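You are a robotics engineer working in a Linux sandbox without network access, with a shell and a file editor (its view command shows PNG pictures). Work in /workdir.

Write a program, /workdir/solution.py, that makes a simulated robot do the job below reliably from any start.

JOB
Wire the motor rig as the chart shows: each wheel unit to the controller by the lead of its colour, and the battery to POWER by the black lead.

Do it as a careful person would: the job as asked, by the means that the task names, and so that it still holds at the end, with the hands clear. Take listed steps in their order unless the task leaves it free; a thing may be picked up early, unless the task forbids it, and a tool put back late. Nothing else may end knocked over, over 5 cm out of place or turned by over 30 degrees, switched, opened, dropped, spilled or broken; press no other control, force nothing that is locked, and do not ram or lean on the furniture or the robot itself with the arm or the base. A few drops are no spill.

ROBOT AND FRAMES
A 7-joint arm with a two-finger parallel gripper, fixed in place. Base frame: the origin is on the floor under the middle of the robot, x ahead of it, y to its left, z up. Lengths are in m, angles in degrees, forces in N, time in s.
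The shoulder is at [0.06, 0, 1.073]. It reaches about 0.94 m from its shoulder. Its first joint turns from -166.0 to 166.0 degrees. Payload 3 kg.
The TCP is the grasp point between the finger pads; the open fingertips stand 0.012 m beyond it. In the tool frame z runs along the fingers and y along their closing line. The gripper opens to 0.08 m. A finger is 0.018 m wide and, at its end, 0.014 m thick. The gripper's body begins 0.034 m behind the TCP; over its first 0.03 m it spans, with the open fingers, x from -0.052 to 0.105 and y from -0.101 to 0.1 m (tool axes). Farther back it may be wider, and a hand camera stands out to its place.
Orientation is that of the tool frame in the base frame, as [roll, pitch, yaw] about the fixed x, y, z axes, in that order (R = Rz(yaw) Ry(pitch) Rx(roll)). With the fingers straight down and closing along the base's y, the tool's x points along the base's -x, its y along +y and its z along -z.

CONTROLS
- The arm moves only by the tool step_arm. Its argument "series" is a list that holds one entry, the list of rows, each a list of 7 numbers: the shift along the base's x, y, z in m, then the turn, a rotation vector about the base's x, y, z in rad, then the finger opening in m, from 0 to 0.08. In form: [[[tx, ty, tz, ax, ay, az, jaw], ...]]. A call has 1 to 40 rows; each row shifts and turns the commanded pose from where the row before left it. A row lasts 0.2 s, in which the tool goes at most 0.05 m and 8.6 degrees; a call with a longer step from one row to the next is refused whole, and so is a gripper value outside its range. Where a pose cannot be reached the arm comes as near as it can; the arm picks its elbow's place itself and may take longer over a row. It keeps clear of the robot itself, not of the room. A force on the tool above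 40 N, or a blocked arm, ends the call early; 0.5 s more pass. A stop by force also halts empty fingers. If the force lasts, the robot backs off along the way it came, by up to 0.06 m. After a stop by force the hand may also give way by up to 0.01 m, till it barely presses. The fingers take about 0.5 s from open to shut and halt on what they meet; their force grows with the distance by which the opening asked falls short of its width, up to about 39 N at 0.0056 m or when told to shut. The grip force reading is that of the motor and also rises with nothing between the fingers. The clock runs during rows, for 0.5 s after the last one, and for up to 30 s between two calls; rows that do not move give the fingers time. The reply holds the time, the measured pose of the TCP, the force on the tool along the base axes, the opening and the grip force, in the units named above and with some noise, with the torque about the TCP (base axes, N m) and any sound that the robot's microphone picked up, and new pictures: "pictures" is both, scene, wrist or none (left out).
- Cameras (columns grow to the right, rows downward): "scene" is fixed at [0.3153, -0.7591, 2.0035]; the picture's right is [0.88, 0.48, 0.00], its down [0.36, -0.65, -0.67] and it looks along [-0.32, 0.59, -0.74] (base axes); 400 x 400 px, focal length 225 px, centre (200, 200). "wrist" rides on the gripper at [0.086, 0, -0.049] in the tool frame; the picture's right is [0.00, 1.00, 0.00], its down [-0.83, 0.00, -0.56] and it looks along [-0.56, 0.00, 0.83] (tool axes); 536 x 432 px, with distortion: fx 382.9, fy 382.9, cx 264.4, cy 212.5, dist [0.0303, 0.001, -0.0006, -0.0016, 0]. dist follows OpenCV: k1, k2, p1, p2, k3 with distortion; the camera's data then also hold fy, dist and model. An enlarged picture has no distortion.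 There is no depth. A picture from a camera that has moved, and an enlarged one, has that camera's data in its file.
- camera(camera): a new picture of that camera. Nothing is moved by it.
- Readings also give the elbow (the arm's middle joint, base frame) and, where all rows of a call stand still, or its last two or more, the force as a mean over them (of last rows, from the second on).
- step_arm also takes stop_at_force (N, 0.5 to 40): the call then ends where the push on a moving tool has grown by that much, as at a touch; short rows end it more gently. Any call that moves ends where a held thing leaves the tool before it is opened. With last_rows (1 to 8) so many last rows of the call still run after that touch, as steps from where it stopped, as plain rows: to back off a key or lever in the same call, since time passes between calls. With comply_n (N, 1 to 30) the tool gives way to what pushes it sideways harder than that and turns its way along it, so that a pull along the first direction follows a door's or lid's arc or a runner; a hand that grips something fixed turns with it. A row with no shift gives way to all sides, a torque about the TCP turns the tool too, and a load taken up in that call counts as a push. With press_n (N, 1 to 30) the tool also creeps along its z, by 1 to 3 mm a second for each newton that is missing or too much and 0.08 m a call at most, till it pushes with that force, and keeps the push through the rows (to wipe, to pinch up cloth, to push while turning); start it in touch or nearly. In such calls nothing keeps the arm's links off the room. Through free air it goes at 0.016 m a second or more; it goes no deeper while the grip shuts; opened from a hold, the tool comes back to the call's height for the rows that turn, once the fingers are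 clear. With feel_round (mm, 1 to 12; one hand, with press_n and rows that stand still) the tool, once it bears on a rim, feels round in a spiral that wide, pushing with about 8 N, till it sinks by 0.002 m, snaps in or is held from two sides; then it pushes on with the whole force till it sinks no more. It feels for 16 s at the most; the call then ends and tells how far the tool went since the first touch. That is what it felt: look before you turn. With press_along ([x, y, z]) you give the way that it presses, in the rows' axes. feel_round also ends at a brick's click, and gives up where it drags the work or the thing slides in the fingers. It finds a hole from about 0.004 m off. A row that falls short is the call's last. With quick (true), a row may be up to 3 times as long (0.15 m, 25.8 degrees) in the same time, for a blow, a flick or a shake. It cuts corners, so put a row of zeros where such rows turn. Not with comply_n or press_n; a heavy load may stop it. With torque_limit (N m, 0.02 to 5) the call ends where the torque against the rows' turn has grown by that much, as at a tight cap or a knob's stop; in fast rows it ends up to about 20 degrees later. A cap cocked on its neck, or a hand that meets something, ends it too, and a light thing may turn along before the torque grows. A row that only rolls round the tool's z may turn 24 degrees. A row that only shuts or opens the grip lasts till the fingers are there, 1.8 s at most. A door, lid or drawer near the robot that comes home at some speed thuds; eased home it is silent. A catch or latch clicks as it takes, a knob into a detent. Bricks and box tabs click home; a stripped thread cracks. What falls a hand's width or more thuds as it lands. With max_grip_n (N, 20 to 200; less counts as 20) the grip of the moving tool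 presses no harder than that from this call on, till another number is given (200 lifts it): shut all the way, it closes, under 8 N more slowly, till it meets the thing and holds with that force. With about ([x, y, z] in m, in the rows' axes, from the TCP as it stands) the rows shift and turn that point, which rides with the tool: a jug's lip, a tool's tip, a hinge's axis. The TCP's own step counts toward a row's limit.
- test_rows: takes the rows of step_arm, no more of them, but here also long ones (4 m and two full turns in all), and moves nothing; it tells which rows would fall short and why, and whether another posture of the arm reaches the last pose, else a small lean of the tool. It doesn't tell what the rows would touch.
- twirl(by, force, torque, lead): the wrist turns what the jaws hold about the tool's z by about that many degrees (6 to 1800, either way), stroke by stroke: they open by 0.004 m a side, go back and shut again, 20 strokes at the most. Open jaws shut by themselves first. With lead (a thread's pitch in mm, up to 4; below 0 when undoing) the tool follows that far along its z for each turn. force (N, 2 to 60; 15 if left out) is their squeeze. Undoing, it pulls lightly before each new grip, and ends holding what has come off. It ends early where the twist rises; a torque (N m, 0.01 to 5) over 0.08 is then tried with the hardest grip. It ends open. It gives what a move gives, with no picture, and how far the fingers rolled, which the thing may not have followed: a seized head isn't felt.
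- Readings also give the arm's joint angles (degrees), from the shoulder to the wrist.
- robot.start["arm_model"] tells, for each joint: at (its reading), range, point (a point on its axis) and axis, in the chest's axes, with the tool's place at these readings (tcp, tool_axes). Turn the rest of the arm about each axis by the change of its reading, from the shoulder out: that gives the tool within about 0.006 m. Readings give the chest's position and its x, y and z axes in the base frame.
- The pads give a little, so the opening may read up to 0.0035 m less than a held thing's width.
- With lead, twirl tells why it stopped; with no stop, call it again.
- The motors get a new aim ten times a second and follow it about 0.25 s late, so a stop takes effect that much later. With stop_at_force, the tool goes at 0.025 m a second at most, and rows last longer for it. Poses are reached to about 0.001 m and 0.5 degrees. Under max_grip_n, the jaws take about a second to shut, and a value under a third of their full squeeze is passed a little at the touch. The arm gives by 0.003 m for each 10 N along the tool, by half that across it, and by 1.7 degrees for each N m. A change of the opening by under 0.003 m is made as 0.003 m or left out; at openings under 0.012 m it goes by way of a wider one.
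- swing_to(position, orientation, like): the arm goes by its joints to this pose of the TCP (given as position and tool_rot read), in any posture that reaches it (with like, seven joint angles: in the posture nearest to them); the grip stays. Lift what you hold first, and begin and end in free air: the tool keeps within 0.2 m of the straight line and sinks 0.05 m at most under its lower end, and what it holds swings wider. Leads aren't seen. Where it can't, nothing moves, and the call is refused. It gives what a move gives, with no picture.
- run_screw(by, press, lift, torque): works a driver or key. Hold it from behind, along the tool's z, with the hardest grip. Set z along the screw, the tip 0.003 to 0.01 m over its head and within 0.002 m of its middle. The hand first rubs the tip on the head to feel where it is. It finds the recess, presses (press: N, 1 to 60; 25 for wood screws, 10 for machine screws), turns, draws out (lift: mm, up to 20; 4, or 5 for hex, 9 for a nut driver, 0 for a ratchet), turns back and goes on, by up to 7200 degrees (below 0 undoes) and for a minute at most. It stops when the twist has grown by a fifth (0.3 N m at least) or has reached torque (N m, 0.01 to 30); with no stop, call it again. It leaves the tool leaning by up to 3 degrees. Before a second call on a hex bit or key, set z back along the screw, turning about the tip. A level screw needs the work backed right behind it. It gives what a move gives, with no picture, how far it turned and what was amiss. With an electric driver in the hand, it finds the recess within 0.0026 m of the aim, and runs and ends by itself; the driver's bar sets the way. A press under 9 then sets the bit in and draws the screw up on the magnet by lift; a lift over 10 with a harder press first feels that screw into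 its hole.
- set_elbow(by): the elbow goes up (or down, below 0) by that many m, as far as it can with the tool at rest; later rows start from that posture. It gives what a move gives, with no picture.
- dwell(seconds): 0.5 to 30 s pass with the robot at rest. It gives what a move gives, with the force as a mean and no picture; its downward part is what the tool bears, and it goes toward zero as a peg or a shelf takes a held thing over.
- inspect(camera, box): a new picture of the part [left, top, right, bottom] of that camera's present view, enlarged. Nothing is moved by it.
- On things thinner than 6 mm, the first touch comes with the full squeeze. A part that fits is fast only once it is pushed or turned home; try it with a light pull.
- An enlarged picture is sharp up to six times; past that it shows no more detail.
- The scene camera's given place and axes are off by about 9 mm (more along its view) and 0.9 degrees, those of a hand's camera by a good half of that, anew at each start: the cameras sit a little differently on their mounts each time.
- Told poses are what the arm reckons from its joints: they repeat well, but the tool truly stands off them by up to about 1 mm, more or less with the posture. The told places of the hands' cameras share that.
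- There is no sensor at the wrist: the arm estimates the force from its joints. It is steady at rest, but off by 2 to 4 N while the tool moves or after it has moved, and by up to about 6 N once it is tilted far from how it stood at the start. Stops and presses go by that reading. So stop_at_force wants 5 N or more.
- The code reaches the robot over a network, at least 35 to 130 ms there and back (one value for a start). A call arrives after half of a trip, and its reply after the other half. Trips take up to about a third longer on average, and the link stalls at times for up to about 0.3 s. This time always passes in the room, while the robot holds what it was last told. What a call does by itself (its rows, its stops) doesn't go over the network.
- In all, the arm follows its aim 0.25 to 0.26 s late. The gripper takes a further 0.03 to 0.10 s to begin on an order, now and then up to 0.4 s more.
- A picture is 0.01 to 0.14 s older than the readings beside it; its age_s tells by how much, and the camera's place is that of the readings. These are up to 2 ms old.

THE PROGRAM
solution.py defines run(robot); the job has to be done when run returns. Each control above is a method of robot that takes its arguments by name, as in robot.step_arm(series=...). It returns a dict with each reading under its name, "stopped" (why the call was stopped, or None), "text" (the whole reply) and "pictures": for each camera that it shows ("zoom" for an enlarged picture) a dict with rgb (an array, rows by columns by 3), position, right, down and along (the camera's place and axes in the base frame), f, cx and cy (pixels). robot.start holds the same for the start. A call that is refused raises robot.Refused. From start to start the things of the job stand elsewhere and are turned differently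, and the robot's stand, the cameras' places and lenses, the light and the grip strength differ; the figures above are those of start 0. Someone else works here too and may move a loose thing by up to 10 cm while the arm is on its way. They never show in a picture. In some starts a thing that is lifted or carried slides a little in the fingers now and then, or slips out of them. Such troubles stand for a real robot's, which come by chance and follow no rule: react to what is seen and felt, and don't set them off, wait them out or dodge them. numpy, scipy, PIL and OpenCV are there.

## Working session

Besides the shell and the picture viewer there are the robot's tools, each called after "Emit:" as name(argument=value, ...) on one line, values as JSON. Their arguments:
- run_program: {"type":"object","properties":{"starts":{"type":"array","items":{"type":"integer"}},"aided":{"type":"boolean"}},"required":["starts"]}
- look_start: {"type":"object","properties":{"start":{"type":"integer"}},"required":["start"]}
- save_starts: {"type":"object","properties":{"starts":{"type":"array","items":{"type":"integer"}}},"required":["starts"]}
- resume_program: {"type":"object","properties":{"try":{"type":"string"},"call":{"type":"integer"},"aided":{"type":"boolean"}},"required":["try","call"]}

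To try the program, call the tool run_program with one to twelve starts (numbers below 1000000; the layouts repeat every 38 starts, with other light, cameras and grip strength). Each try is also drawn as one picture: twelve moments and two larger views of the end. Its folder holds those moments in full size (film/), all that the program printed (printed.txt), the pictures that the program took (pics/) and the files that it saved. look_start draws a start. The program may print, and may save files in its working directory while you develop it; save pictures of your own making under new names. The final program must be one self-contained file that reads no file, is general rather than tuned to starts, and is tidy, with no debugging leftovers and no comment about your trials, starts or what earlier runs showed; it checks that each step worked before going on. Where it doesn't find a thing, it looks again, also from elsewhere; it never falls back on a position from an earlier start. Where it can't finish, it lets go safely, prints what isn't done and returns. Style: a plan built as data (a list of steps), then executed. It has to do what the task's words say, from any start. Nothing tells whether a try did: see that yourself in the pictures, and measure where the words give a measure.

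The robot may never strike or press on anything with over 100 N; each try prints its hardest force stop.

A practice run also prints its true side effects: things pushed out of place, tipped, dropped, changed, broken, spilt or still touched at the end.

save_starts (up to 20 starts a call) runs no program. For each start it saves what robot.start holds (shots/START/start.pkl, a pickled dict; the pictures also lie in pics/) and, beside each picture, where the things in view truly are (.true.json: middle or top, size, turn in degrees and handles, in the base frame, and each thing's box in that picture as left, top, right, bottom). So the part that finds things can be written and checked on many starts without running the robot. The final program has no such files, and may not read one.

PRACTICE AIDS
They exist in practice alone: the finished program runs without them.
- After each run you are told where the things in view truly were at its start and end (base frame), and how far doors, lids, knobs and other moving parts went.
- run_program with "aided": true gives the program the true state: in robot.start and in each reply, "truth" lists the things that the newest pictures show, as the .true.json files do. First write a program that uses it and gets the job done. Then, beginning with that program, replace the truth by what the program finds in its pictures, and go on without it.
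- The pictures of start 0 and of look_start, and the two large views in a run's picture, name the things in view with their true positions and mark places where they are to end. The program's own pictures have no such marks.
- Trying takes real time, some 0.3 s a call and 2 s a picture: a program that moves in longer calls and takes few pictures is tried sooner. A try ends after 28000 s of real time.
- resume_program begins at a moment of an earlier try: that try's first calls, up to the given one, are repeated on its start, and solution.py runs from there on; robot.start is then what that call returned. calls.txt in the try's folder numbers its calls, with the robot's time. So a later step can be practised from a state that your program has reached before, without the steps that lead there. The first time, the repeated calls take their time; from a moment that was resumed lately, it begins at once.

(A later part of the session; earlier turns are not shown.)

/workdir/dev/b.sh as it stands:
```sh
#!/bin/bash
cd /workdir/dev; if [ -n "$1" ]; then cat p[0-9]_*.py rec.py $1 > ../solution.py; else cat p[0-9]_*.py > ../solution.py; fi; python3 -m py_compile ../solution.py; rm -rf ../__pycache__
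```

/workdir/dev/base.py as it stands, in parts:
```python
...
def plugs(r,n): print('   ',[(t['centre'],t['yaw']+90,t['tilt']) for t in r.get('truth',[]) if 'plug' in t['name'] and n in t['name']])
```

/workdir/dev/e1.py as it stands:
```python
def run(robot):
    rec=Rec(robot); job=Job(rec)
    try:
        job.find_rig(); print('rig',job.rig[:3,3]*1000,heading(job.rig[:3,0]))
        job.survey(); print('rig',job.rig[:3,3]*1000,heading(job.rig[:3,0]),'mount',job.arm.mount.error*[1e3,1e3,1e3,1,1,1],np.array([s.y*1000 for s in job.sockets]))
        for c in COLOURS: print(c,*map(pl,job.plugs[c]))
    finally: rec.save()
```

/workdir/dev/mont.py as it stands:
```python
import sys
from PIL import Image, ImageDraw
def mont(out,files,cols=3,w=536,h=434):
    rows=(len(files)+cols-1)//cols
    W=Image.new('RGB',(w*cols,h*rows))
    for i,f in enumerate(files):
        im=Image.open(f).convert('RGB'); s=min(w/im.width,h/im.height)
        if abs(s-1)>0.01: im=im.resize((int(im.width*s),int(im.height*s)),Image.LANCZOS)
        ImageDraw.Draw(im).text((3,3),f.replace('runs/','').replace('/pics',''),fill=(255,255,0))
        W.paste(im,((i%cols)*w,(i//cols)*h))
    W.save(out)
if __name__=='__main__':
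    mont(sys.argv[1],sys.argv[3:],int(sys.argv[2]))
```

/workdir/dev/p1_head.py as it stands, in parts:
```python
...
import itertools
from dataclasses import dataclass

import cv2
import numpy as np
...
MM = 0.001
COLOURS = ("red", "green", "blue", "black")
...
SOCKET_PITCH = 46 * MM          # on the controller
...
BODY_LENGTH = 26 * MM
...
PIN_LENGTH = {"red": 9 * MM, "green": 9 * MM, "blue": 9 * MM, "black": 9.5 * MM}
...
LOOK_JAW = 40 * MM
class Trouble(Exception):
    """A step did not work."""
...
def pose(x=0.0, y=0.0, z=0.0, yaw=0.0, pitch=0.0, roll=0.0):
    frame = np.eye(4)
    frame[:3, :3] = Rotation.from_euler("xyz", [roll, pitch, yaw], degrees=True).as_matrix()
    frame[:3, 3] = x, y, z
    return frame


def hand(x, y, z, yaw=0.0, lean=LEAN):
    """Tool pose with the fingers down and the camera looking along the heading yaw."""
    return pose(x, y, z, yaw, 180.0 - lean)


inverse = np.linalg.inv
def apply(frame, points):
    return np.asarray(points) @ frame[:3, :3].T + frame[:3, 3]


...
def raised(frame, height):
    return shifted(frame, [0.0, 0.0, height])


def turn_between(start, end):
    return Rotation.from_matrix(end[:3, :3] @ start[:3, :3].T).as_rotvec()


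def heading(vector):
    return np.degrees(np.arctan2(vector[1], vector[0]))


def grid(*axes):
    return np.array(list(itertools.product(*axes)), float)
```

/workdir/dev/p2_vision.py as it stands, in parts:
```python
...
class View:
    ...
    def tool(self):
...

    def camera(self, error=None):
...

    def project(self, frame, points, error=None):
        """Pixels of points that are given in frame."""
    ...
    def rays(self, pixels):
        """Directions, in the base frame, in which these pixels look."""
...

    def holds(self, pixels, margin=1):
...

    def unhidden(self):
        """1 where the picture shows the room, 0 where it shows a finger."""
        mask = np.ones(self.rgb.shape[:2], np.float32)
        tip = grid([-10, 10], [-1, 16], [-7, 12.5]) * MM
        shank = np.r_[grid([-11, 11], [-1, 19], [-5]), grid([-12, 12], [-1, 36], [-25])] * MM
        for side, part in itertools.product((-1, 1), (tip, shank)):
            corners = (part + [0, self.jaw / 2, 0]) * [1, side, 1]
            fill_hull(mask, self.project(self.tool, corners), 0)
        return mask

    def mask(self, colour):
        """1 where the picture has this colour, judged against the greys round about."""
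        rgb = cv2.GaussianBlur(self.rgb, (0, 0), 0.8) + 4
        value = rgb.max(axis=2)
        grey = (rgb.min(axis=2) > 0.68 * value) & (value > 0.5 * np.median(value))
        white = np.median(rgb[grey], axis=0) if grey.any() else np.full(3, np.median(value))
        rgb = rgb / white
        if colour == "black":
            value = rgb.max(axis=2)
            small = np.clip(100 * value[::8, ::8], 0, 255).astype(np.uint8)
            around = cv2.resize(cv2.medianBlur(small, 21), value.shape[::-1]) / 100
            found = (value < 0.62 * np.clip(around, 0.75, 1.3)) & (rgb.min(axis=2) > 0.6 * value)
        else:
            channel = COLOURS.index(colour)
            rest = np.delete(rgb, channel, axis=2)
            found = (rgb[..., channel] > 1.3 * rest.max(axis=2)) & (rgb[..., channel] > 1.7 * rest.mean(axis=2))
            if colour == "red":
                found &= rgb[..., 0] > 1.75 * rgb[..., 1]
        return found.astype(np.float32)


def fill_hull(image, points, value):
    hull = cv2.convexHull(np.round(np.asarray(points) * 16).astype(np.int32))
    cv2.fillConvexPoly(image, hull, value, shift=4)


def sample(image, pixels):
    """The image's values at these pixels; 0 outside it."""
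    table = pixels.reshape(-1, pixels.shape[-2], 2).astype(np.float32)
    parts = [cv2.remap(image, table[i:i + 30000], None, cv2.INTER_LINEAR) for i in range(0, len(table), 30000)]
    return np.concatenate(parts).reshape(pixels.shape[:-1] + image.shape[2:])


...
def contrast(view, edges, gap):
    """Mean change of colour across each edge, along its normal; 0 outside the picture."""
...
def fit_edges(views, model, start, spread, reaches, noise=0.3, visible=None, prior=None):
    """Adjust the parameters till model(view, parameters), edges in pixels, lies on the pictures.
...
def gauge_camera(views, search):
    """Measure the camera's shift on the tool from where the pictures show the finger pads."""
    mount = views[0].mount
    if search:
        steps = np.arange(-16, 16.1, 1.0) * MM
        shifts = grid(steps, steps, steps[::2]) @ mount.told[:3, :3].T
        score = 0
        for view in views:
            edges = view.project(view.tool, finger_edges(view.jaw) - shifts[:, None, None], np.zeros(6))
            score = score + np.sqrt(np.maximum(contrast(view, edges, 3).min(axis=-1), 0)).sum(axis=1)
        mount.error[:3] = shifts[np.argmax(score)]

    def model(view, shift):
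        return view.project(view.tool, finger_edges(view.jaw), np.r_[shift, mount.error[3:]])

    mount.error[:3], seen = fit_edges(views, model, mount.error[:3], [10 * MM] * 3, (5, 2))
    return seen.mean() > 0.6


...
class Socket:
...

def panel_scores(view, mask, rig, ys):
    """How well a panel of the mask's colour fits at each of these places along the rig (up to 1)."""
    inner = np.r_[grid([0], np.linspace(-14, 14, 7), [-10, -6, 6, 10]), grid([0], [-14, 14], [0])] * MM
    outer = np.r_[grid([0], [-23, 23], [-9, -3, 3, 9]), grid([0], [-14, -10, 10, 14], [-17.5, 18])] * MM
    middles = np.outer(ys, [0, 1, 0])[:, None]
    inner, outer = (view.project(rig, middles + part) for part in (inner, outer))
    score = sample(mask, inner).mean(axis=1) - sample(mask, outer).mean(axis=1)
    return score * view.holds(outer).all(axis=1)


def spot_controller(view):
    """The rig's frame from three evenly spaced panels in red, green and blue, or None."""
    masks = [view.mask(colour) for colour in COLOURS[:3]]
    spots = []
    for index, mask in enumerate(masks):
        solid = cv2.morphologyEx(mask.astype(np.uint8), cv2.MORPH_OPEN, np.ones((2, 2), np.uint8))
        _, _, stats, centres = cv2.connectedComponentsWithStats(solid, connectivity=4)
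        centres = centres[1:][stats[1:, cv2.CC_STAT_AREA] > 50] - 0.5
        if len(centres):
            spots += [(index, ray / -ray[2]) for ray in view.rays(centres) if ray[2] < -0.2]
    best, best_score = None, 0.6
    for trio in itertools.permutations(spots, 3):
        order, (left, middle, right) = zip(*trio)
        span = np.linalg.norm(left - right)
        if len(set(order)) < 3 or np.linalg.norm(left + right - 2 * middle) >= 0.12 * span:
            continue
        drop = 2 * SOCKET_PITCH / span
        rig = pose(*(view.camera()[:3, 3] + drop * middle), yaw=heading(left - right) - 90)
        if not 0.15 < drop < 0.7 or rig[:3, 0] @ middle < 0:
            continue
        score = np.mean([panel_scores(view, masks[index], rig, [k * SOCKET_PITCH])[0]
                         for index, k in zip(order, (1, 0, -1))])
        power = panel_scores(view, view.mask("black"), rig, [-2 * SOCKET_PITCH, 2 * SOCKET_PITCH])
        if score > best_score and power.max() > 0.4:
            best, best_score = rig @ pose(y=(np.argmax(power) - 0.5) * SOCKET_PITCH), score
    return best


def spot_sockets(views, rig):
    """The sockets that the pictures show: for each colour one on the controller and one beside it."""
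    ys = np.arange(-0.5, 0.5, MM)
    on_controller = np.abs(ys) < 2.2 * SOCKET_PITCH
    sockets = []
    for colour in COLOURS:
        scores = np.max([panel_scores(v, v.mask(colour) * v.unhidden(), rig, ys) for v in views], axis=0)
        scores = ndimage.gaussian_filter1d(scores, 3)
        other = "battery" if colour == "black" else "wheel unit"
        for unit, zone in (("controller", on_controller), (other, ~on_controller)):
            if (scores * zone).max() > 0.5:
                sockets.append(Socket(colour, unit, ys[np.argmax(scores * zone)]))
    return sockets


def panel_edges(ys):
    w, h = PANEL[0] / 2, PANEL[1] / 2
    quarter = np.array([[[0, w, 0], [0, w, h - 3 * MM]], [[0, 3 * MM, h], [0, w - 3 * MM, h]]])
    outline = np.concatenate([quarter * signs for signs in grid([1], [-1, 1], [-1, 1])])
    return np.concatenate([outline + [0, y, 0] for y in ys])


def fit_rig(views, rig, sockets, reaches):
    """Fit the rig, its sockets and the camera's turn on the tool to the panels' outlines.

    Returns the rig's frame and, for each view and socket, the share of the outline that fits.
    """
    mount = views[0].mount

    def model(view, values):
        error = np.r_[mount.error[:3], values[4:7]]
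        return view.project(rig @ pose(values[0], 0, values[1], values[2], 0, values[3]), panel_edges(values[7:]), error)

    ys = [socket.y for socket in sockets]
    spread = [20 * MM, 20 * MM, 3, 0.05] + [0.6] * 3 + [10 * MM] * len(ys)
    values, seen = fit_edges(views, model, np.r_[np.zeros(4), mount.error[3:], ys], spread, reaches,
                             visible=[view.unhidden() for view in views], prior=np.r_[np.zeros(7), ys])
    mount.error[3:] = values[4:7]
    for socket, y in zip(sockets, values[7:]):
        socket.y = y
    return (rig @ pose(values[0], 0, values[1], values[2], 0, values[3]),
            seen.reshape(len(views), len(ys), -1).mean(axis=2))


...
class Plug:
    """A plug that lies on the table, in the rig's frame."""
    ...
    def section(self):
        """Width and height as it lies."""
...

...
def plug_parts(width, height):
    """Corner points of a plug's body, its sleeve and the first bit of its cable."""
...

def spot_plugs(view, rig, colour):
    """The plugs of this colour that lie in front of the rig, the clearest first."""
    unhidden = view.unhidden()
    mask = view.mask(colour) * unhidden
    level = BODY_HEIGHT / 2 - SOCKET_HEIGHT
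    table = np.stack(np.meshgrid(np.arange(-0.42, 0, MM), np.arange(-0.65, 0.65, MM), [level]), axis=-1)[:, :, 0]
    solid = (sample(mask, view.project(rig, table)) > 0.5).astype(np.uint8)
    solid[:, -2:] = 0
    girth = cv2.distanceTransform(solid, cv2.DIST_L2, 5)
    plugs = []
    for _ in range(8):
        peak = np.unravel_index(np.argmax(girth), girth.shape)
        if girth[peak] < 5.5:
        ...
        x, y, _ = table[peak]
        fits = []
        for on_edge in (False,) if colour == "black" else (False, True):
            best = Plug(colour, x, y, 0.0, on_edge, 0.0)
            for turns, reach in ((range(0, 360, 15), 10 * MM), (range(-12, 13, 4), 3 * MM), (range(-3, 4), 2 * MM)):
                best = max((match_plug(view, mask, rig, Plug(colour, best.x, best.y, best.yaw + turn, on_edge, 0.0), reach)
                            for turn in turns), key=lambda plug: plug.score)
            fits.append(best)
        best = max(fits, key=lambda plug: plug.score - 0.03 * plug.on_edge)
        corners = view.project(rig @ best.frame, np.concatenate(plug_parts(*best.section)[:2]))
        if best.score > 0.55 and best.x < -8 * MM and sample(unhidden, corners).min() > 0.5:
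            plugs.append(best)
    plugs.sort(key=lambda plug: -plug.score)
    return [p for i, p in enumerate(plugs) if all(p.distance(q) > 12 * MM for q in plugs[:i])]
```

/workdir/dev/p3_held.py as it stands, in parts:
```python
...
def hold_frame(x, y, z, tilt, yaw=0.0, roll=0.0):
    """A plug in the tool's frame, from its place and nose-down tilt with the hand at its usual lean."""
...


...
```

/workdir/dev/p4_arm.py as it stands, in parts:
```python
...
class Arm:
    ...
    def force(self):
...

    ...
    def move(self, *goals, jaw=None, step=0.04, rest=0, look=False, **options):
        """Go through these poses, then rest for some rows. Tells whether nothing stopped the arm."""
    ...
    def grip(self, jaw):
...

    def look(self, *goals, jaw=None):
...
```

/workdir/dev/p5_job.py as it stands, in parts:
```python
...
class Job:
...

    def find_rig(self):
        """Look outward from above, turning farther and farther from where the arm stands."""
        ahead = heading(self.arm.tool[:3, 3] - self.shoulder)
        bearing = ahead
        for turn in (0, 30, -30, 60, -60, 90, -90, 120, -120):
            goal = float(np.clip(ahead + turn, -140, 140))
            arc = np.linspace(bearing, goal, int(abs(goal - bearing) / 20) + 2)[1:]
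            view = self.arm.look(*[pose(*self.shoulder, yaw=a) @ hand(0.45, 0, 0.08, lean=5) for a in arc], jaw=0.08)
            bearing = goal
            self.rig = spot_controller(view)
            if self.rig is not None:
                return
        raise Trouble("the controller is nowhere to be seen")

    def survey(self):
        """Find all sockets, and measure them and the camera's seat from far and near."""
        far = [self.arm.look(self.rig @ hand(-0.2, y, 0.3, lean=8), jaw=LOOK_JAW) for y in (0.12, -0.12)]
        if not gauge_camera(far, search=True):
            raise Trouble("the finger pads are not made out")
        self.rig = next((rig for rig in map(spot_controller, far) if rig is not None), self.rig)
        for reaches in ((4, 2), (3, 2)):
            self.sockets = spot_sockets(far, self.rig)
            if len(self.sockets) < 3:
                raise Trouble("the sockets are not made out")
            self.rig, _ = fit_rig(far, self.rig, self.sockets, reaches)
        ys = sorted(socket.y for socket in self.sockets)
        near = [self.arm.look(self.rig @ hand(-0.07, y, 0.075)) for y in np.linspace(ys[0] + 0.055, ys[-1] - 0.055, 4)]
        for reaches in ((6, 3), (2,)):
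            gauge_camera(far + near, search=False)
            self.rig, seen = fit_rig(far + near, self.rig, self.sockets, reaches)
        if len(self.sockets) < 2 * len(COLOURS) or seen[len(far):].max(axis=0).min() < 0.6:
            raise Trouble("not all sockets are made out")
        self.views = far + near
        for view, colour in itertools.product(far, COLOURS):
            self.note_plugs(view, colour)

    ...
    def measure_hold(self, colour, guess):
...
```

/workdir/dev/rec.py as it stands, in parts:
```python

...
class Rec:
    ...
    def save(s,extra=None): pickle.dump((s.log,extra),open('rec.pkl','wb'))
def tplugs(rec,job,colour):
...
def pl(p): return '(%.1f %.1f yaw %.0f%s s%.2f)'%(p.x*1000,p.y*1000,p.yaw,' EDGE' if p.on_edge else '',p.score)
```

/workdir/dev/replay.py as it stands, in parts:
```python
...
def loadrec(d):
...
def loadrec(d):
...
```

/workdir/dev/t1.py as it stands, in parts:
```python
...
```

View /workdir/pics/m.png

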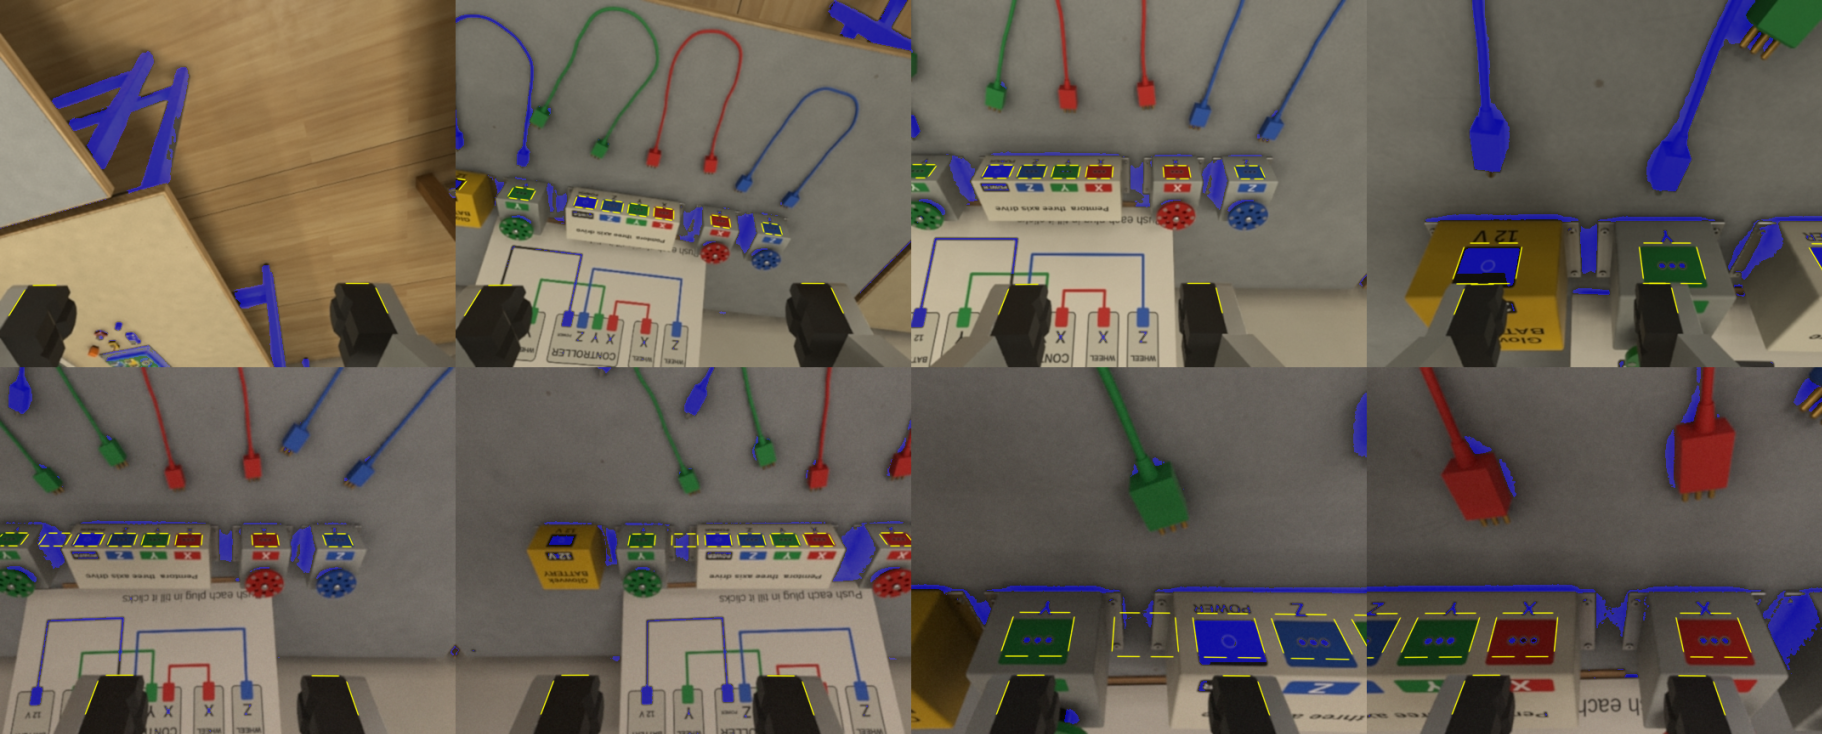

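```bash
cd /workdir/dev; cat > ed.py <<'EOF'
def rep(f,*pairs):
    s=open(f).read()
    for a,b in zip(pairs[::2],pairs[1::2]):
        assert s.count(a)==1,(s.count(a),a); s=s.replace(a,b)
    open(f,'w').write(s)
def between(f,a,b,new):
    s=open(f).read(); i=s.index(a); j=s.index(b,i+1) if b else len(s); open(f,'w').write(s[:i]+new+s[j:])
EOF
python3 - <<'EOF'
from ed import *
f='p2_vision.py'
rep(f,"shifts = grid(steps, steps, steps[::2]) @","shifts = grid(steps, steps, 2 * steps[2:-2]) @",
"(rgb.min(axis=2) > 0.6 * value)","(value - rgb.min(axis=2) < 0.13)")
between(f,"def panel_scores","def spot_controller",'''def panel_scores(view, mask, rig, middles):
    """How well a panel of the mask's colour fits at each of these places of the rig's frame (up to 1)."""
    inner = np.r_[grid([0], np.linspace(-15, 15, 7), [-11, -6, 6, 11]), grid([0], [-15, 15], [0])] * MM
    outer = np.r_[grid([0], [-22, 22], [-9, -3, 3, 9]), grid([0], [-14, -10, 10, 14], [-17, 17.5])] * MM
    inner, outer = (view.project(rig, np.asarray(middles)[:, None] + part) for part in (inner, outer))
    score = sample(mask, inner).mean(axis=1) - sample(mask, outer).mean(axis=1)
    return score * view.holds(outer).all(axis=1)


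''')
rep(f,"rig, [k * SOCKET_PITCH])[0]","rig, [[0, k * SOCKET_PITCH, 0]])[0]",
'''panel_scores(view, view.mask("black"), rig, [-2 * SOCKET_PITCH, 2 * SOCKET_PITCH])''','''panel_scores(view, masks[3], rig, grid([0], [-2, 2], [0]) * SOCKET_PITCH)''',
"masks = [view.mask(colour) for colour in COLOURS[:3]]","masks = [view.mask(colour) for colour in COLOURS]","in enumerate(masks):","in enumerate(masks[:3]):")
between(f,"def spot_sockets","def panel_edges",'''def spot_sockets(views, rig):
    """The sockets that the pictures show: for each colour one on the controller and one beside it."""
    ys = np.arange(-0.5, 0.5, MM)
    on_controller = np.abs(ys) < 2 * SOCKET_PITCH
    beside = np.abs(ys) > 3.2 * SOCKET_PITCH
    sockets = []
    for colour in COLOURS:
        scores = np.max([panel_scores(v, v.mask(colour), rig, np.outer(ys, [0, 1, 0])) for v in views], axis=0)
        scores = ndimage.gaussian_filter1d(scores, 3)
        other = "battery" if colour == "black" else "wheel unit"
        for unit, zone in (("controller", on_controller), (other, beside)):
            if unit == "battery":
                case = np.outer(ys, [0, 1, 0])[:, None] + grid([0], [-27, -24, 24, 27], [-5, 5]) * MM
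                zone = zone * np.max([sample(v.mask("yellow"), v.project(rig, case)).mean(axis=1) for v in views], axis=0)
            if (scores * zone).max() > 0.4:
                sockets.append(Socket(colour, unit, ys[np.argmax(scores * zone)]))
    return sockets


def align_rig(views, rig, sockets):
    """Shift the rig's frame to where the coloured panels agree best over all pictures."""
    steps = np.arange(-30, 30.1) * MM
    shifts = grid(steps, steps[24:-24:2], steps)
    score = 0
    for view, socket in itertools.product(views, sockets):
        middle = [0, socket.y, 0]
        if socket.colour != "black" and view.holds(view.project(rig, middle), 70):
            score = score + panel_scores(view, cv2.GaussianBlur(view.mask(socket.colour), (0, 0), 2), rig, shifts + middle)
    return rig @ pose(*shifts[np.argmax(score)])


''')
between(f,"    def mask(self, colour):","def fill_hull",'''    def mask(self, colour):
        """1 where the picture has this colour, judged against the greys round about."""
        rgb = self.balanced
        red, green, blue = np.moveaxis(rgb, 2, 0)
        if colour == "black":
            value = rgb.max(axis=2)
            small = np.clip(100 * value[::8, ::8], 0, 255).astype(np.uint8)
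            around = cv2.resize(cv2.medianBlur(small, 21), value.shape[::-1]) / 100
            found = (value < 0.62 * np.clip(around, 0.75, 1.3)) & (value - rgb.min(axis=2) < 0.13)
        elif colour == "red":
            found = (red > 1.75 * green) & (red > 1.6 * blue)
        elif colour == "green":
            found = (green > 1.35 * red) & (green > 1.2 * blue)
        elif colour == "blue":
            found = (blue > 1.6 * red) & (blue > 1.3 * green)
        else:
            found = (green > 2 * blue) & (red > green) & (red < 1.75 * green)
        return found * self.unhidden

    @cached_property
    def balanced(self):
        """The picture scaled so that its usual grey is 1, 1, 1."""
        rgb = cv2.GaussianBlur(self.rgb, (0, 0), 0.8) + 4
        some = rgb[::4, ::4].reshape(-1, 3)
        value = some.max(axis=1)
        grey = (some.min(axis=1) > 0.68 * value) & (value > 0.5 * np.median(value))
        return rgb / (np.median(some[grey], axis=0) if grey.any() else np.median(value))


''')
rep(f,"    def unhidden(self):","    @cached_property\n    def unhidden(self):","[view.unhidden() for view in views]","[view.unhidden for view in views]",
'''    unhidden = view.unhidden()
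    mask = view.mask(colour) * unhidden
''','''    mask = view.mask(colour)
''')
between(f,"        best = max(fits, key","    plugs.sort(",'''        fits = [refine_plug(view, rig, fit) for fit in fits if fit.score > 0.45]
        for fit in fits:
            corners = view.project(rig @ fit.frame, np.concatenate(plug_parts(*fit.section)[:2]))
            if fit.score > 0.6 and fit.x < -8 * MM and sample(view.unhidden, corners).min() > 0.5:
                plugs.append(fit)
''')
rep(f,"def spot_plugs(",'''def refine_plug(view, rig, plug):
    """Fit the body's edges to the picture; the score then also counts how many of them are there."""
    half = np.array([BODY_LENGTH - MM, *plug.section]) / 2
    middle = np.array([-0.5 * MM, 0, 0])
    frame = rig @ plug.frame
    eye = (inverse(frame) @ view.camera())[:3, 3]
    edges = []
    for axis, (s, t), end in itertools.product(range(3), grid([-1, 1], [-1, 1]), (-0.85, 0.85)):
        side = np.roll([0, s, t], axis)
        if (side * eye - half).max() > 0.12 * np.linalg.norm(eye):
            edges.append(middle + half * [side, np.roll([end, s, t], axis)])
    edges = np.array(edges)
    pixel = np.linalg.norm(eye) / view.focal[0]
    steps = np.arange(-3.5, 3.6, 0.5) * MM
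    tried = grid(steps, steps, [0], np.arange(-16, 17, 2))
    turns = Rotation.from_euler("z", tried[:, 3:], degrees=True).as_matrix()
    points = np.einsum("nij,ekj->neki", turns, edges) + tried[:, None, None, :3]
    strength = np.linalg.norm(contrast(view, view.project(frame, points), max(1.0, 0.5 * MM / pixel)), axis=-1)
    start = tried[np.argmax(np.sqrt(strength).sum(axis=1))]
    values, seen = fit_edges([view], lambda v, p: v.project(frame @ pose(*p), edges), start,
                             [2 * MM, 2 * MM, 0.1 * MM, 5], (2,), noise=0.35)
    x, y, _ = apply(plug.frame, values[:3])
    return Plug(plug.colour, x, y, plug.yaw + values[3], plug.on_edge, (plug.score + seen.mean()) / 2)


def spot_plugs(''')
rep('p1_head.py',"from dataclasses import dataclass\n","from dataclasses import dataclass\nfrom functools import cached_property\n")
f='p5_job.py'
between(f,"    def find_rig","    def survey",'''    def find_rig(self):
        """Look outward from above: toward bright colours if any show, else farther and farther round."""
        bearing = heading(self.arm.tool[:3, 3] - self.shoulder)
        waiting = [bearing + turn for turn in (0, -35, 35, -70, 70, -105, 105, -140, 140)]
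        done = []
        while waiting and len(done) < 14:
            goal = waiting.pop(0)
            if abs(goal) > 140 or any(abs(goal - other) < 8 for other in done):
                continue
            arc = np.linspace(bearing, goal, int(abs(goal - bearing) / 20) + 2)[1:]
            view = self.arm.look(*[pose(*self.shoulder, yaw=a) @ hand(0.45, 0, 0.08, lean=5) for a in arc], jaw=LOOK_JAW)
            bearing = goal
            done.append(goal)
            if len(done) == 1:
                gauge_camera([view], search=True)
            self.rig = spot_controller(view)
            if self.rig is not None:
                return
            rows, columns = np.nonzero(view.mask("red") + view.mask("green"))
            if len(rows) > 100:
                ray = view.rays([[np.median(columns), np.median(rows)]])[0]
                waiting.insert(0, heading(view.camera()[:3, 3] + 0.55 * ray - self.shoulder))
        raise Trouble("the controller is nowhere to be seen")

''')
rep(f,"hand(-0.07, y, 0.075)","hand(-0.05, y, 0.085)","        for reaches in ((6, 3), (2,)):","        self.rig = align_rig(far + near, self.rig, self.sockets)\n        for reaches in ((5, 3), (2,)):",
"hand(-0.2, y, 0.3, lean=8), jaw=LOOK_JAW) for y in (0.12, -0.12)","hand(-0.25, y, 0.3, lean=0), jaw=LOOK_JAW) for y in (0.14, -0.14)")
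EOF
bash b.sh e1.py; time python3 t1.py 008_start10 008_start14
```

```text
not all sockets are made out
008_start10 rig [484.55 585.72 780.17] 44.96 mount [-6.96  0.79 11.09  0.16  0.24  0.28] [  66.81  172.78   20.73 -177.41  -25.33  272.64  -71.35 -287.41]Traceback (most recent call last):
  File "/workdir/dev/t1.py", line 10, in <module>
    im=v.rgb.astype(np.uint8).copy(); im[...,2]=np.where(v.mask('black')*v.unhidden()>0,160,im[...,2]); draw(im,v.project(job.rig,panel_edges([s.y for s in job.sockets]))); draw(im,v.project(v.tool,finger_edges(v.jaw))); ims.append(im)
                                                                         ~~~~~~~~~~^^
TypeError: 'numpy.ndarray' object is not callable

real	0m3.853s
user	0m3.714s
sys	0m0.410s
```

```bash
cd /workdir/dev; sed -i "s/v.mask('black')\*v.unhidden()/v.mask('black')/" t1.py; cat > e2.py <<'EOF'
def run(robot):
    rec=Rec(robot); job=Job(rec); arm=job.arm; out=open('log.txt','w')
    def say(*a): print(*a,file=out,flush=True)
    U=np.array([1e3,1e3,1e3,1,1,1])
    try:
        job.find_rig(); job.survey(); rig=job.rig
        say('rig',rig[:3,3]*1000,round(heading(rig[:3,0]),2),'mount',arm.mount.error*U)
        for c,k in (('red',0),('red',1),('black',0),('green',0)):
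            old=sorted(job.plugs[c][:2],key=lambda p:-p.y)[k]; s=sorted([s for s in job.sockets if s.colour==c],key=lambda s:-s.y)[k]
            v=arm.look(rig@old.frame@hand(-0.01,0,0.075),jaw=LOOK_JAW)
            p=min(spot_plugs(v,rig,c),key=old.distance); say(c,pl(old),pl(p),*tplugs(rec,job,c))
            g=rig@p.frame@hand(-0.001,0,0.0075)
            arm.move(raised(g,0.018),jaw=p.section[0]+0.012); arm.move(g,step=0.005,stop_at_force=8)
            hold=np.r_[(inverse(arm.tool@inverse(hand(0,0,0)))@rig@p.frame)[:3,3]*[1,0,1],0,0,0]; say(' guess',hold*U)
            def meas(tag):
                nonlocal hold
                hold,seen=job.measure_hold(c,hold); P=inverse(rig)@arm.last_view.tool@hold_frame(*hold)
                say(' ',tag,hold*U,''.join(map(str,seen*1)),'centre',apply(P,[-0.0005,0,0])*1000,round(np.degrees(-P[2,0]),1),min(tplugs(rec,job,c)+[np.zeros(5)],key=lambda t:np.linalg.norm(t[:3]-P[:3,3]*1000)))
            arm.look(jaw=0.0); meas('shut')
            S=rig@pose(0,s.y,0); tip=pose(BODY_LENGTH/2+PIN_LENGTH[c])
            at=lambda x,y=0,z=0: S@pose(x*MM,y*MM,z*MM)@inverse(hold_frame(*hold)@tip)
            def st(tag): 
                P=inverse(S)@arm.tool@hold_frame(*hold)@tip; say('   ',tag,P[:3,3]*1000,Rotation.from_matrix(P[:3,:3]).as_rotvec(degrees=True),'F',(arm.force@rig[:3,:3]).round(1),'STOP' if arm.reading['stopped'] else '',arm.reading.get('heard',''))
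            arm.look(raised(g,0.045),at(-25,0,8),at(-10,0,7)); meas('pre')
            for x in (-6,-4,-2): arm.move(at(x),step=0.004); st(x)
            arm.sounds=''; tr=arm.track
            def keep(e): arm.aim=e
            arm.track=keep
            for x in (0,1.5,3,4.5,6,7.5,9,10.5,12,13.5,15):
                arm.move(at(x),step=0.001,rest=2); st(x)
                if arm.sounds or -arm.force@rig[:3,0]>20: break
            arm.track=tr
            arm.look(); meas('end'); st('end')
            arm.grip(p.section[0]+0.008); st('open'); arm.move(raised(arm.aim,0.05))
    finally: rec.save()
EOF
bash b.sh e2.py
```

```text
(no output)
```

Emit:
run_program(starts=[0], aided=true)

```text
start 0: the program ran to its end; ended at 138 s after 97 calls; force stops 1, the hardest at 40 N; side effects: none; picture: runs/009_start0/film.png
truly, at the start (base frame, m): red motor lead middle [0.341, 0.488, 0.743]; red motor plug middle [0.393, 0.608, 0.747], turned -38.0 degrees; red motor plug middle [0.465, 0.543, 0.747], turned -48.0 degrees; green motor lead middle [0.43, 0.39, 0.743]; green motor plug middle [0.528, 0.48, 0.747], turned -66.0 degrees; green motor plug middle [0.564, 0.387, 0.747], turned -70.0 degrees; blue motor lead middle [0.233, 0.652, 0.743]; blue motor plug middle [0.31, 0.762, 0.747], turned -57.0 degrees; blue motor plug middle [0.364, 0.679, 0.747], turned -57.0 degrees; black power lead middle [0.578, 0.309, 0.743]; black power plug middle [0.648, 0.423, 0.747], turned -54.0 degrees; black power plug middle [0.707, 0.342, 0.747], turned -54.0 degrees
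truly, at the end (base frame, m): red motor lead middle [0.371, 0.578, 0.759]; red motor plug middle [0.497, 0.624, 0.78], turned -45.0 degrees; green motor lead middle [0.442, 0.444, 0.751]; green motor plug middle [0.53, 0.591, 0.78], turned -45.0 degrees; black power lead middle [0.553, 0.373, 0.75]; black power plug middle [0.595, 0.526, 0.779], turned -45.0 degrees; wiring chart middle [0.719, 0.703, 0.873], turned -46.0 degrees
```

```bash
cd /workdir; d=$(ls -d runs/* | tail -1); tr -s ' ' < $d/log.txt
```

```text
rig [555.72 585.3 779.65] 45.17 mount [ 0.69 6.72 -2.16 0.06 0.16 -0.22]
red (-99.0 132.2 yaw 9 s0.89) (-98.5 132.2 yaw 7 s0.96) [-98.6 131.4 -32.8 6.8 0. ] [-94. 34.5 -32.7 -3.2 0. ]
 guess [ 0.74 -0. -7.84 0. 0. 0. ]
 shut [ 0.25 0.03 -7.77 -0.27 -0.06 0.06] 1111111111 centre [-99.11 132.5 -32.73] -0.1 [-98.6 131.4 -32.8 6.8 0. ]
 pre [ 0.36 0.02 -7.8 -0.51 -0.05 0.07] 1111111111 centre [-31.97 175.44 7.22] -0.2 [-31.3 174.3 7.2 -0.2 0. ]
 -6 [-5.31 -0.37 -0.02] [ 0.12 -0.21 -0.11] F [ 0.3 0.4 -0.7] 
 -4 [-3.46 -0.51 0.72] [ 0.12 -0.31 -0.11] F [0.2 0.4 0.2] 
 -2 [-1.64 -0.56 0.18] [ 0.12 -0.21 -0.21] F [ 0.5 1.5 -0.2] 
 0 [-0.01 -0.45 0.48] [ 0.12 -0.21 -0.11] F [-0.1 0.5 -0.2] 
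 1.5 [ 0.98 -0.32 0.68] [ 0.12 -0.21 -0.11] F [-2.2 1.4 -0.1] 
 3 [ 2.18 -0.25 0.38] [ 0.12 -0.21 -0.11] F [-3.3 1.4 0.1] 
 4.5 [ 2.78 -0.24 0.37] [ 0.03 0.09 -0.22] F [-7.5 0.1 1.6] 
 6 [ 3.77 -0.06 0.47] [ 0.03 0.09 -0.12] F [-9.4 0.6 0.7] 
 7.5 [ 4.32 -0.06 0.43] [ 0.03 0.19 -0.12] F [-12.1 -0.4 0.7] 
 9 [ 5.15 -0.21 0.29] [ 0.03 0.29 -0.12] F [-14.7 -0.8 1.6] 
 10.5 [ 8.22 -0.15 0.07] [ 0.03 0.09 -0.12] F [-9. 0.2 1.2] snap
 end [ 0.34 0. -7.8 -0.5 -0.05 0.03] 1111111111 centre [-14.21 175.25 0.49] 0.1 [-14.3 174.3 0.2 -0.2 0. ]
 end [ 8.2 -0.17 0.06] [-0.02 0.1 -0.12] F [-8.8 0.2 1.5] 
 open [ 8.16 -0.08 0.14] [ 0.08 -0.1 -0.11] F [-1.1 0.2 0.2] 
red (-93.7 34.9 yaw -0 s0.94) (-93.3 35.0 yaw -3 s0.96) [-14.3 174.3 0.2 -0.2 0. ] [-94. 34.5 -32.7 -3.2 0. ]
 guess [ 1.37 0. -6.82 0. 0. 0. ]
 shut [ 1.3 0.01 -6.34 -0.2 -0.05 0.02] 1111111111 centre [-94.25 34.95 -32.39] -0.1 [-94. 34.5 -32.7 -3.2 0. ]
 pre [ 1.2 0.03 -6.21 0.12 -0.02 0.06] 1111111111 centre [-32.55 69.69 7.24] 0.4 [-32.3 69. 7.3 -0.2 0. ]
 -6 [-6.76 -0.38 -0.19] [-0.08 0.42 -0.01] F [0.3 1.3 0.9] 
 -4 [-3.94 -0.07 0.65] [-0.28 -0.18 -0.05] F [ 0. 0.3 -0.1] 
 -2 [-2.46 0.14 0.01] [-0.28 -0.08 -0.05] F [-0.6 1. -0.6] 
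 0 [-0.49 -0.43 -0.09] [-0.28 -0.08 -0.05] F [-0.8 0.9 0.4] 
 1.5 [ 0.86 -0.37 0.51] [-0.28 -0.08 -0.05] F [-3.3 0.9 0.4] 
 3 [ 2.13 -0.27 0.51] [-0.28 -0.08 -0.15] F [-5.7 -0.6 1.7] 
 4.5 [ 2.4 -0.27 0.47] [-0.28 0.02 -0.15] F [-8.5 -0.8 2.6] 
 6 [ 3.32 -0.2 0.37] [-0.28 0.02 -0.15] F [-8.6 -0.9 2.6] 
 7.5 [ 4.02 -0.2 0.33] [-0.28 0.12 -0.15] F [-11.1 -1.5 2.8] 
 9 [ 4.57 -0.31 0.39] [-0.28 0.22 -0.05] F [-13. -1.6 3.1] 
 10.5 [ 8.19 -0.15 0.43] [-0.28 0.12 -0.15] F [-7.1 -0.8 1.9] snap
 end [ 1.54 -0.01 -6.41 -0.41 -0.03 0. ] 1111111111 centre [-14.14 69.08 0.28] -0.4 [-14. 68.9 0.3 -0.2 0. ]
 end [ 8.53 -0.19 0.44] [-0.34 -0.41 -0.16] F [-7.1 -0.8 2.1] 
 open [ 8.53 -0.17 0.54] [-0.24 -0.41 -0.14] F [0.7 0.3 0.5] 
black (-50.0 -179.3 yaw -9 s0.92) (-49.6 -179.2 yaw -9 s0.95) [ -50.1 -179.9 -32.5 -9.2 0. ] [ -65.9 -278.8 -32.4 -9.2 0. ]
 guess [ 0.85 -0. -8.19 0. 0. 0. ]
 shut [-0.03 0.01 -6.72 -0.85 -0.05 0.02] 1111111111 centre [ -50.92 -178.34 -31.97] -1.0 [ -50.8 -179.2 -32.5 -8.2 0. ]
 pre [ 0.15 0. -6.86 0.08 0.02 -0.13] 1111111111 centre [-33.47 -68.06 6.49] 0.8 [-33.5 -68.9 6.4 -0.2 1. ]
 -6 [-6.06 0.58 -0.36] [ 0.12 -0.02 -0. ] F [0. 0.3 1. ] 
 -4 [-3.94 -0.42 -0.26] [ 0.12 -0.02 -0. ] F [ 0.6 0.2 -0. ] 
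 -2 [-1.89 0.39 -0.56] [ 0.12 -0.02 0.1 ] F [-0.6 1.2 -0.6] 
 0 [-0.11 -0.11 0.48] [ 0.12 -0.12 0.1 ] F [-1.3 1.5 0.3] 
 1.5 [ 0.58 -0.15 0.54] [ 0.12 -0.02 -0. ] F [-3.6 1.1 1.7] 
 3 [2.21 0.06 0.34] [ 0.12 -0.02 -0. ] F [-5.5 0.6 3.6] 
 4.5 [2.48 0.06 0.4 ] [ 0.12 0.08 -0. ] F [-6.8 0.7 3.2] 
 6 [ 3.54 -0.26 0.21] [0.12 0.08 0.1 ] F [-7.5 0.8 4.8] 
 7.5 [ 4.25 -0.26 0.21] [0.12 0.08 0.1 ] F [-10. 2.4 4.7] 
 9 [ 4.87 -0.05 0.37] [0.12 0.18 0.1 ] F [-12.7 2.7 5.5] 
 10.5 [ 8.35 -0.03 0.4 ] [ 0.12 0.08 -0. ] F [-8.3 0.1 3.8] snap
 end [-3.92 -0.04 -5.42 0.58 -0.08 -0.07] 1111111110 centre [-18.7 -68.85 2.05] 0.6 [-14.4 -69.7 0.4 -0.2 0. ]
 end [ 4.28 -0.12 1.65] [ 0.18 0.58 -0.1 ] F [-8.2 0.1 3.7] 
 open [ 4.22 -0.16 1.59] [ 0.18 0.48 -0. ] F [-0.4 0.2 -0.1] 
green (-94.1 -54.5 yaw -19 s0.92) (-93.7 -54.1 yaw -21 s0.96) [-94.2 -54.6 -32.6 -21.2 0. ] [-134.8 -145.7 -32.5 -25.2 0. ]
 guess [ -0.37 -0. -10.09 0. 0. 0. ]
 shut [-0.81 -0.01 -9.44 -0.36 -0.06 0.14] 1111111111 centre [-94.35 -53.4 -32.4 ] -0.4 [-94.2 -54.6 -32.6 -21.2 0. ]
 pre [-0.56 0. -9.52 -0.6 -0.05 0.12] 1111111111 centre [-32.5 23.57 4.2 ] -0.1 [-33.2 23. 4.3 -0.2 0. ]
 -6 [-5.83 -0.15 -0.58] [ 0.27 -0. 0.21] F [0.9 1.6 0.3] 
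 -4 [-3.87 -0.23 0.48] [-0.22 0.1 0.23] F [0.3 1.4 1.1] 
 -2 [-2.17 -0.23 0.18] [-0.22 0.1 0.23] F [-0.8 0.7 0.9] 
 0 [-0.26 -0.31 -0.02] [-0.22 0.1 0.23] F [-0.3 0.4 0.5] 
 1.5 [ 0.66 -0.1 0.38] [-0.22 0.1 0.23] F [-3.7 -0.4 1.6] 
 3 [ 2.05 -0.1 0.24] [-0.22 0.2 0.23] F [-4.6 -0.7 1.4] 
 4.5 [ 2.46 -0.1 0.31] [-0.22 0.3 0.23] F [-7.5 -0.8 1.8] 
 6 [ 3.59 -0.11 0.41] [-0.22 0.3 0.23] F [-8.8 -0.1 1.1] 
 7.5 [ 4.07 -0.04 0.37] [-0.22 0.4 0.23] F [-10.3 -0.8 2. ] 
 9 [ 4.83 -0.11 0.23] [-0.22 0.5 0.23] F [-13. -0.5 2.8] 
 10.5 [ 5.11 -0.11 0.33] [-0.22 0.5 0.23] F [-14.1 -0.6 3.2] 
 12 [ 8.97 -0.12 0.11] [-0.22 0.3 0.23] F [-7.4 0.7 1.2] snap
 end [-0.57 -0.01 -9.53 -0.55 -0.05 0.12] 1111111111 centre [-13.35 22.98 0.33] 0.3 [-14.1 22.3 0.3 -0.2 1. ]
 end [ 8.96 -0.13 0.08] [-0.22 0.35 0.23] F [-7.3 0.8 1.2] 
 open [ 8.96 -0.13 0.18] [-0.22 0.35 0.23] F [ 0.4 2. -0.5] 
```

```bash
cd /workdir/dev; cat > stops.py <<'EOF'
exec(open('/workdir/dev/replay.py').read())
log,ex=loadrec(sys.argv[1]); rig=pose(.5557,.5853,.7797,45.1) if ex is None else ex['rig']
def line(i):
    n,k,r=log[i]
    if 'position' not in r: return print(i,n)
    T=inverse(rig)@pose(*r['position'],*r['tool_rot'][::-1])
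    print(i,n,{a:b for a,b in k.items() if a!='series'},len(k.get('series',[[]])[0]),(T[:3,3]*1000).round(1),'yaw %.1f lean %.1f'%(heading(-T[:3,0]),r['tool_rot'][1]),'F',(r['contact_force']@rig[:3,:3]).round(1),r['gripper_width'],r['time_s'],(r['stopped'] or '')[:110],r.get('heard',''))
if len(sys.argv)>2:
    for i in range(int(sys.argv[2]),int(sys.argv[3])+1): line(i)
else:
    for i,(n,k,r) in enumerate(log):
        if r.get('stopped'): line(i-1); line(i)
EOF
python3 stops.py 009_start0; cd ..; python3 dev/mont.py pics/m.png 4 $(ls runs/009_start0/pics/*zoom.png | sed -n '2p;7p;8p;9p')
```

```text
32 step_arm {} 2 [-92.8  34.6  -7. ] yaw -3.3 lean 9.9 F [-0.8  1.1  0.3] 0.0323 58.1  
33 step_arm {'stop_at_force': 8} 4 [-94.7  34.8 -26.2] yaw -3.2 lean 9.9 F [1.2 0.6 0.1] 0.0323 59.7 stopped in row 4: the force on the tool passed its limit at 40 N (the readings are from after the stop); the c 
```

View /workdir/pics/m.png

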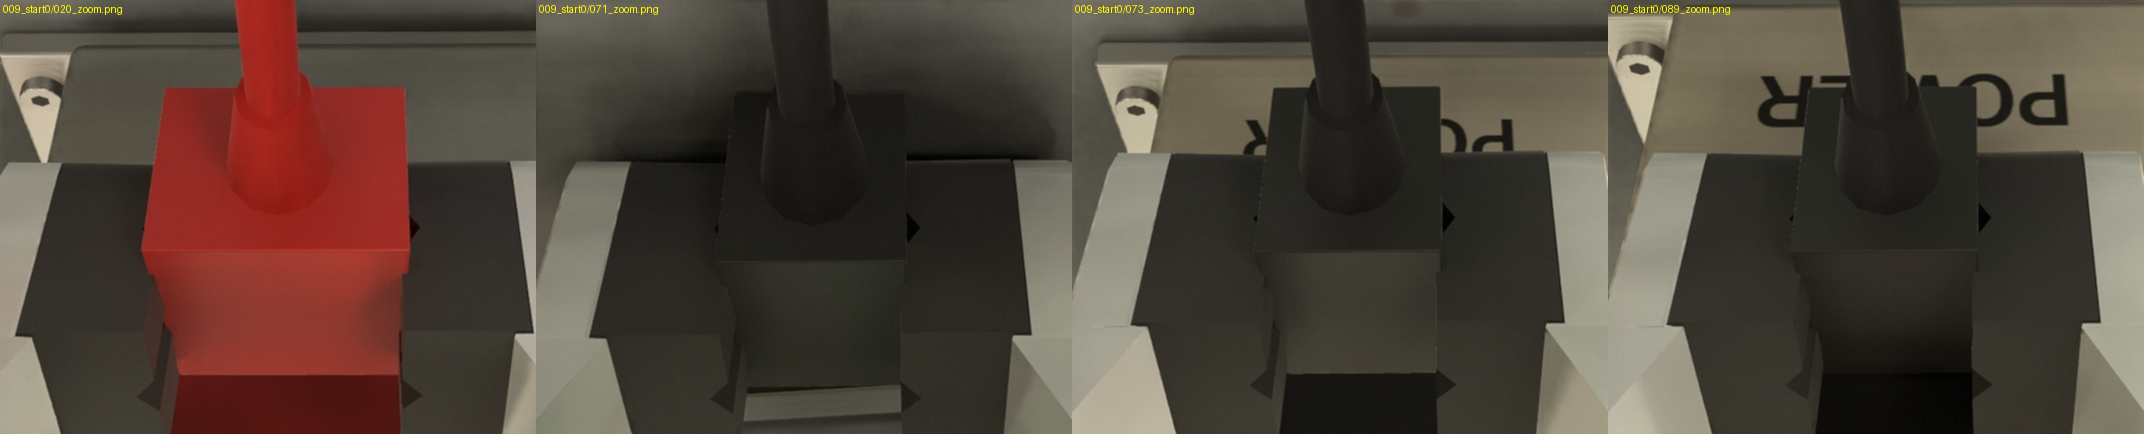

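```bash
cd /workdir/dev; cat > cmdtrack.py <<'EOF'
exec(open('/workdir/dev/replay.py').read())
log,ex=loadrec(sys.argv[1]); rig=pose(.5557,.5853,.7797,45.1)
r=log[0][2]; C=pose(*r['position'],*r['tool_rot'][::-1])
for i,(n,k,r) in enumerate(log):
    if n!='step_arm': continue
    rows=np.array(k['series'][0])
    for w in rows: C[:3,3]+=w[:3]; C[:3,:3]=Rotation.from_rotvec(w[3:6]).as_matrix()@C[:3,:3]
    T=pose(*r['position'],*r['tool_rot'][::-1]); d=np.linalg.norm(rows[:,:3].sum(0))*1000
    if int(sys.argv[2])<=i<=int(sys.argv[3]) and not (1.4<d<1.6 and 'heard' not in r): print(i,len(rows),'%.0f'%d,((T-C)[:3,3]@rig[:3,:3]*1000).round(1),np.degrees(turn_between(C,T)@rig[:3,:3]).round(1),'F%.0f'%(r['contact_force']@rig[:3,0]),(r['stopped'] or '')[100:],r.get('heard',''))
EOF
python3 cmdtrack.py 009_start0 7 86 | tr -s ' '
```

```text
7 6 150 [ 0.5 -0.8 -0. ] [-0.1 -0. -0.1] F0 
8 6 150 [ 0.5 -1. -0. ] [-0.1 -0. 0. ] F-1 
9 5 112 [ 0.8 -0.8 0.1] [-0.1 -0. -0.2] F0 
10 2 50 [ 0.9 -1. 0.3] [-0.2 0.2 0.1] F0 
11 4 18 [ 0.7 -0.6 0.5] [-0.1 0.3 0.2] F0 
12 2 0 [ 0.7 -0.6 0.6] [-0.1 0.3 0.2] F0 
14 7 89 [ 0.8 -0.8 0.7] [ 0.1 0.2 -0.2] F0 
16 3 8 [ 1.1 -1. 0.2] [ 0.1 -0.1 -0.1] F0 
17 1 2 [ 1.1 -1.2 0.9] [ 0.1 -0.2 -0.1] F0 
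18 1 2 [ 1. -1.3 0.4] [ 0.1 -0.1 -0.2] F0 
19 4 2 [ 0.6 -1.3 0.8] [ 0.1 -0.2 -0.1] F-0 
26 4 2 [-1.6 -1. 0.5] [ 0. 0.1 -0.2] F-9 snap
27 2 0 [-1.6 -1. 0.5] [ 0. 0.1 -0.2] F-9 
29 2 0 [-1.7 -0.9 0.5] [ 0.1 -0.1 -0.1] F-1 
30 2 50 [-0.5 -1.2 -0.2] [ 0. -0.1 -0.2] F0 
31 7 167 [ 0.2 -0.5 0.6] [0.2 0.1 0. ] F-1 
32 2 50 [ 0.7 -1.2 0.9] [ 0.1 0.1 -0.2] F-1 
33 4 19 [ 0.3 -1.4 0.2] [ 0. 0.2 -0.3] F1 op); the commanded pose is now the measured one 
34 2 0 [ 0.2 -1.4 0.1] [ 0. 0.2 -0.3] F1 
36 7 81 [ 0.1 -1.1 0.1] [-0.1 0.2 -0.3] F-1 
38 3 8 [-0.4 -1.6 0.1] [-0.1 0.6 -0.3] F0 
39 1 2 [ 0.2 -1.4 0.7] [-0.3 0.1 -0.3] F0 
40 1 2 [-0.3 -1.1 0.2] [-0.3 0.2 -0.3] F-1 
41 5 2 [-0.4 -1.7 0.1] [-0.4 0.2 -0.3] F-1 
48 4 1 [-2.2 -1.4 0.7] [-0.4 0.4 -0.4] F-7 snap
49 2 0 [-2.2 -1.4 0.7] [-0.4 0.4 -0.4] F-7 
51 2 0 [-2.2 -1.4 0.8] [-0.3 0.4 -0.4] F1 
52 2 50 [-0.7 -1.8 -0. ] [-0.3 0.4 -0.4] F0 
53 9 251 [-0.5 -1.6 0.5] [-0.1 0.3 -0.3] F0 
54 2 51 [-0.5 -1.6 0.2] [-0. 0.2 -0.3] F-0 
55 4 18 [-0.4 -1.3 0.9] [ 0. 0.2 -0.3] F1 
56 2 0 [-0.4 -1.3 0.8] [ 0. 0.2 -0.3] F1 
58 8 118 [-1.3 -0.7 0.2] [-0. 0.1 -0.3] F1 
60 2 8 [-0.7 -0.8 0.1] [ 0. 0.2 -0.3] F0 
61 1 2 [-0.6 -1.8 0.1] [ 0. 0.2 -0.3] F1 
62 1 2 [-0.5 -1. -0.2] [ 0.1 0.2 -0.2] F-1 
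63 4 2 [-0.7 -1.5 0.7] [ 0.1 0.1 -0.2] F-1 
70 4 1 [-2.7 -1.4 0.7] [ 0.1 0.3 -0.3] F-8 snap
71 2 0 [-2.7 -1.4 0.7] [ 0.1 0.3 -0.3] F-8 
73 2 0 [-2.8 -1.5 0.6] [ 0.1 0.2 -0.2] F-0 
74 2 50 [-1.8 -0.7 0. ] [ 0.1 0.2 -0.2] F0 
75 5 92 [-1.1 -1. 0.3] [-0.1 0.3 -0.2] F-0 
76 2 50 [-1.7 -1.7 -0. ] [-0.2 0.1 -0.2] F-0 
77 4 18 [-0.4 -0.8 2.9] [-0.1 0.2 -0.2] F1 
78 2 0 [-0.8 -1.4 2.8] [-0.3 0.3 -0.2] F0 
80 8 106 [-0.9 -0.9 0.2] [ 0. 0.3 -0.5] F-1 
82 2 6 [-0.7 -1.2 -0.4] [ 0.3 0.3 -0.3] F1 
83 1 2 [-0.7 -1.3 0.4] [-0.1 0.4 -0.2] F0 
84 1 2 [-0.9 -1.4 0.3] [-0.1 0.4 -0.1] F-1 
85 5 2 [-1. -1.6 0.1] [-0.2 0.5 -0. ] F-0 
```

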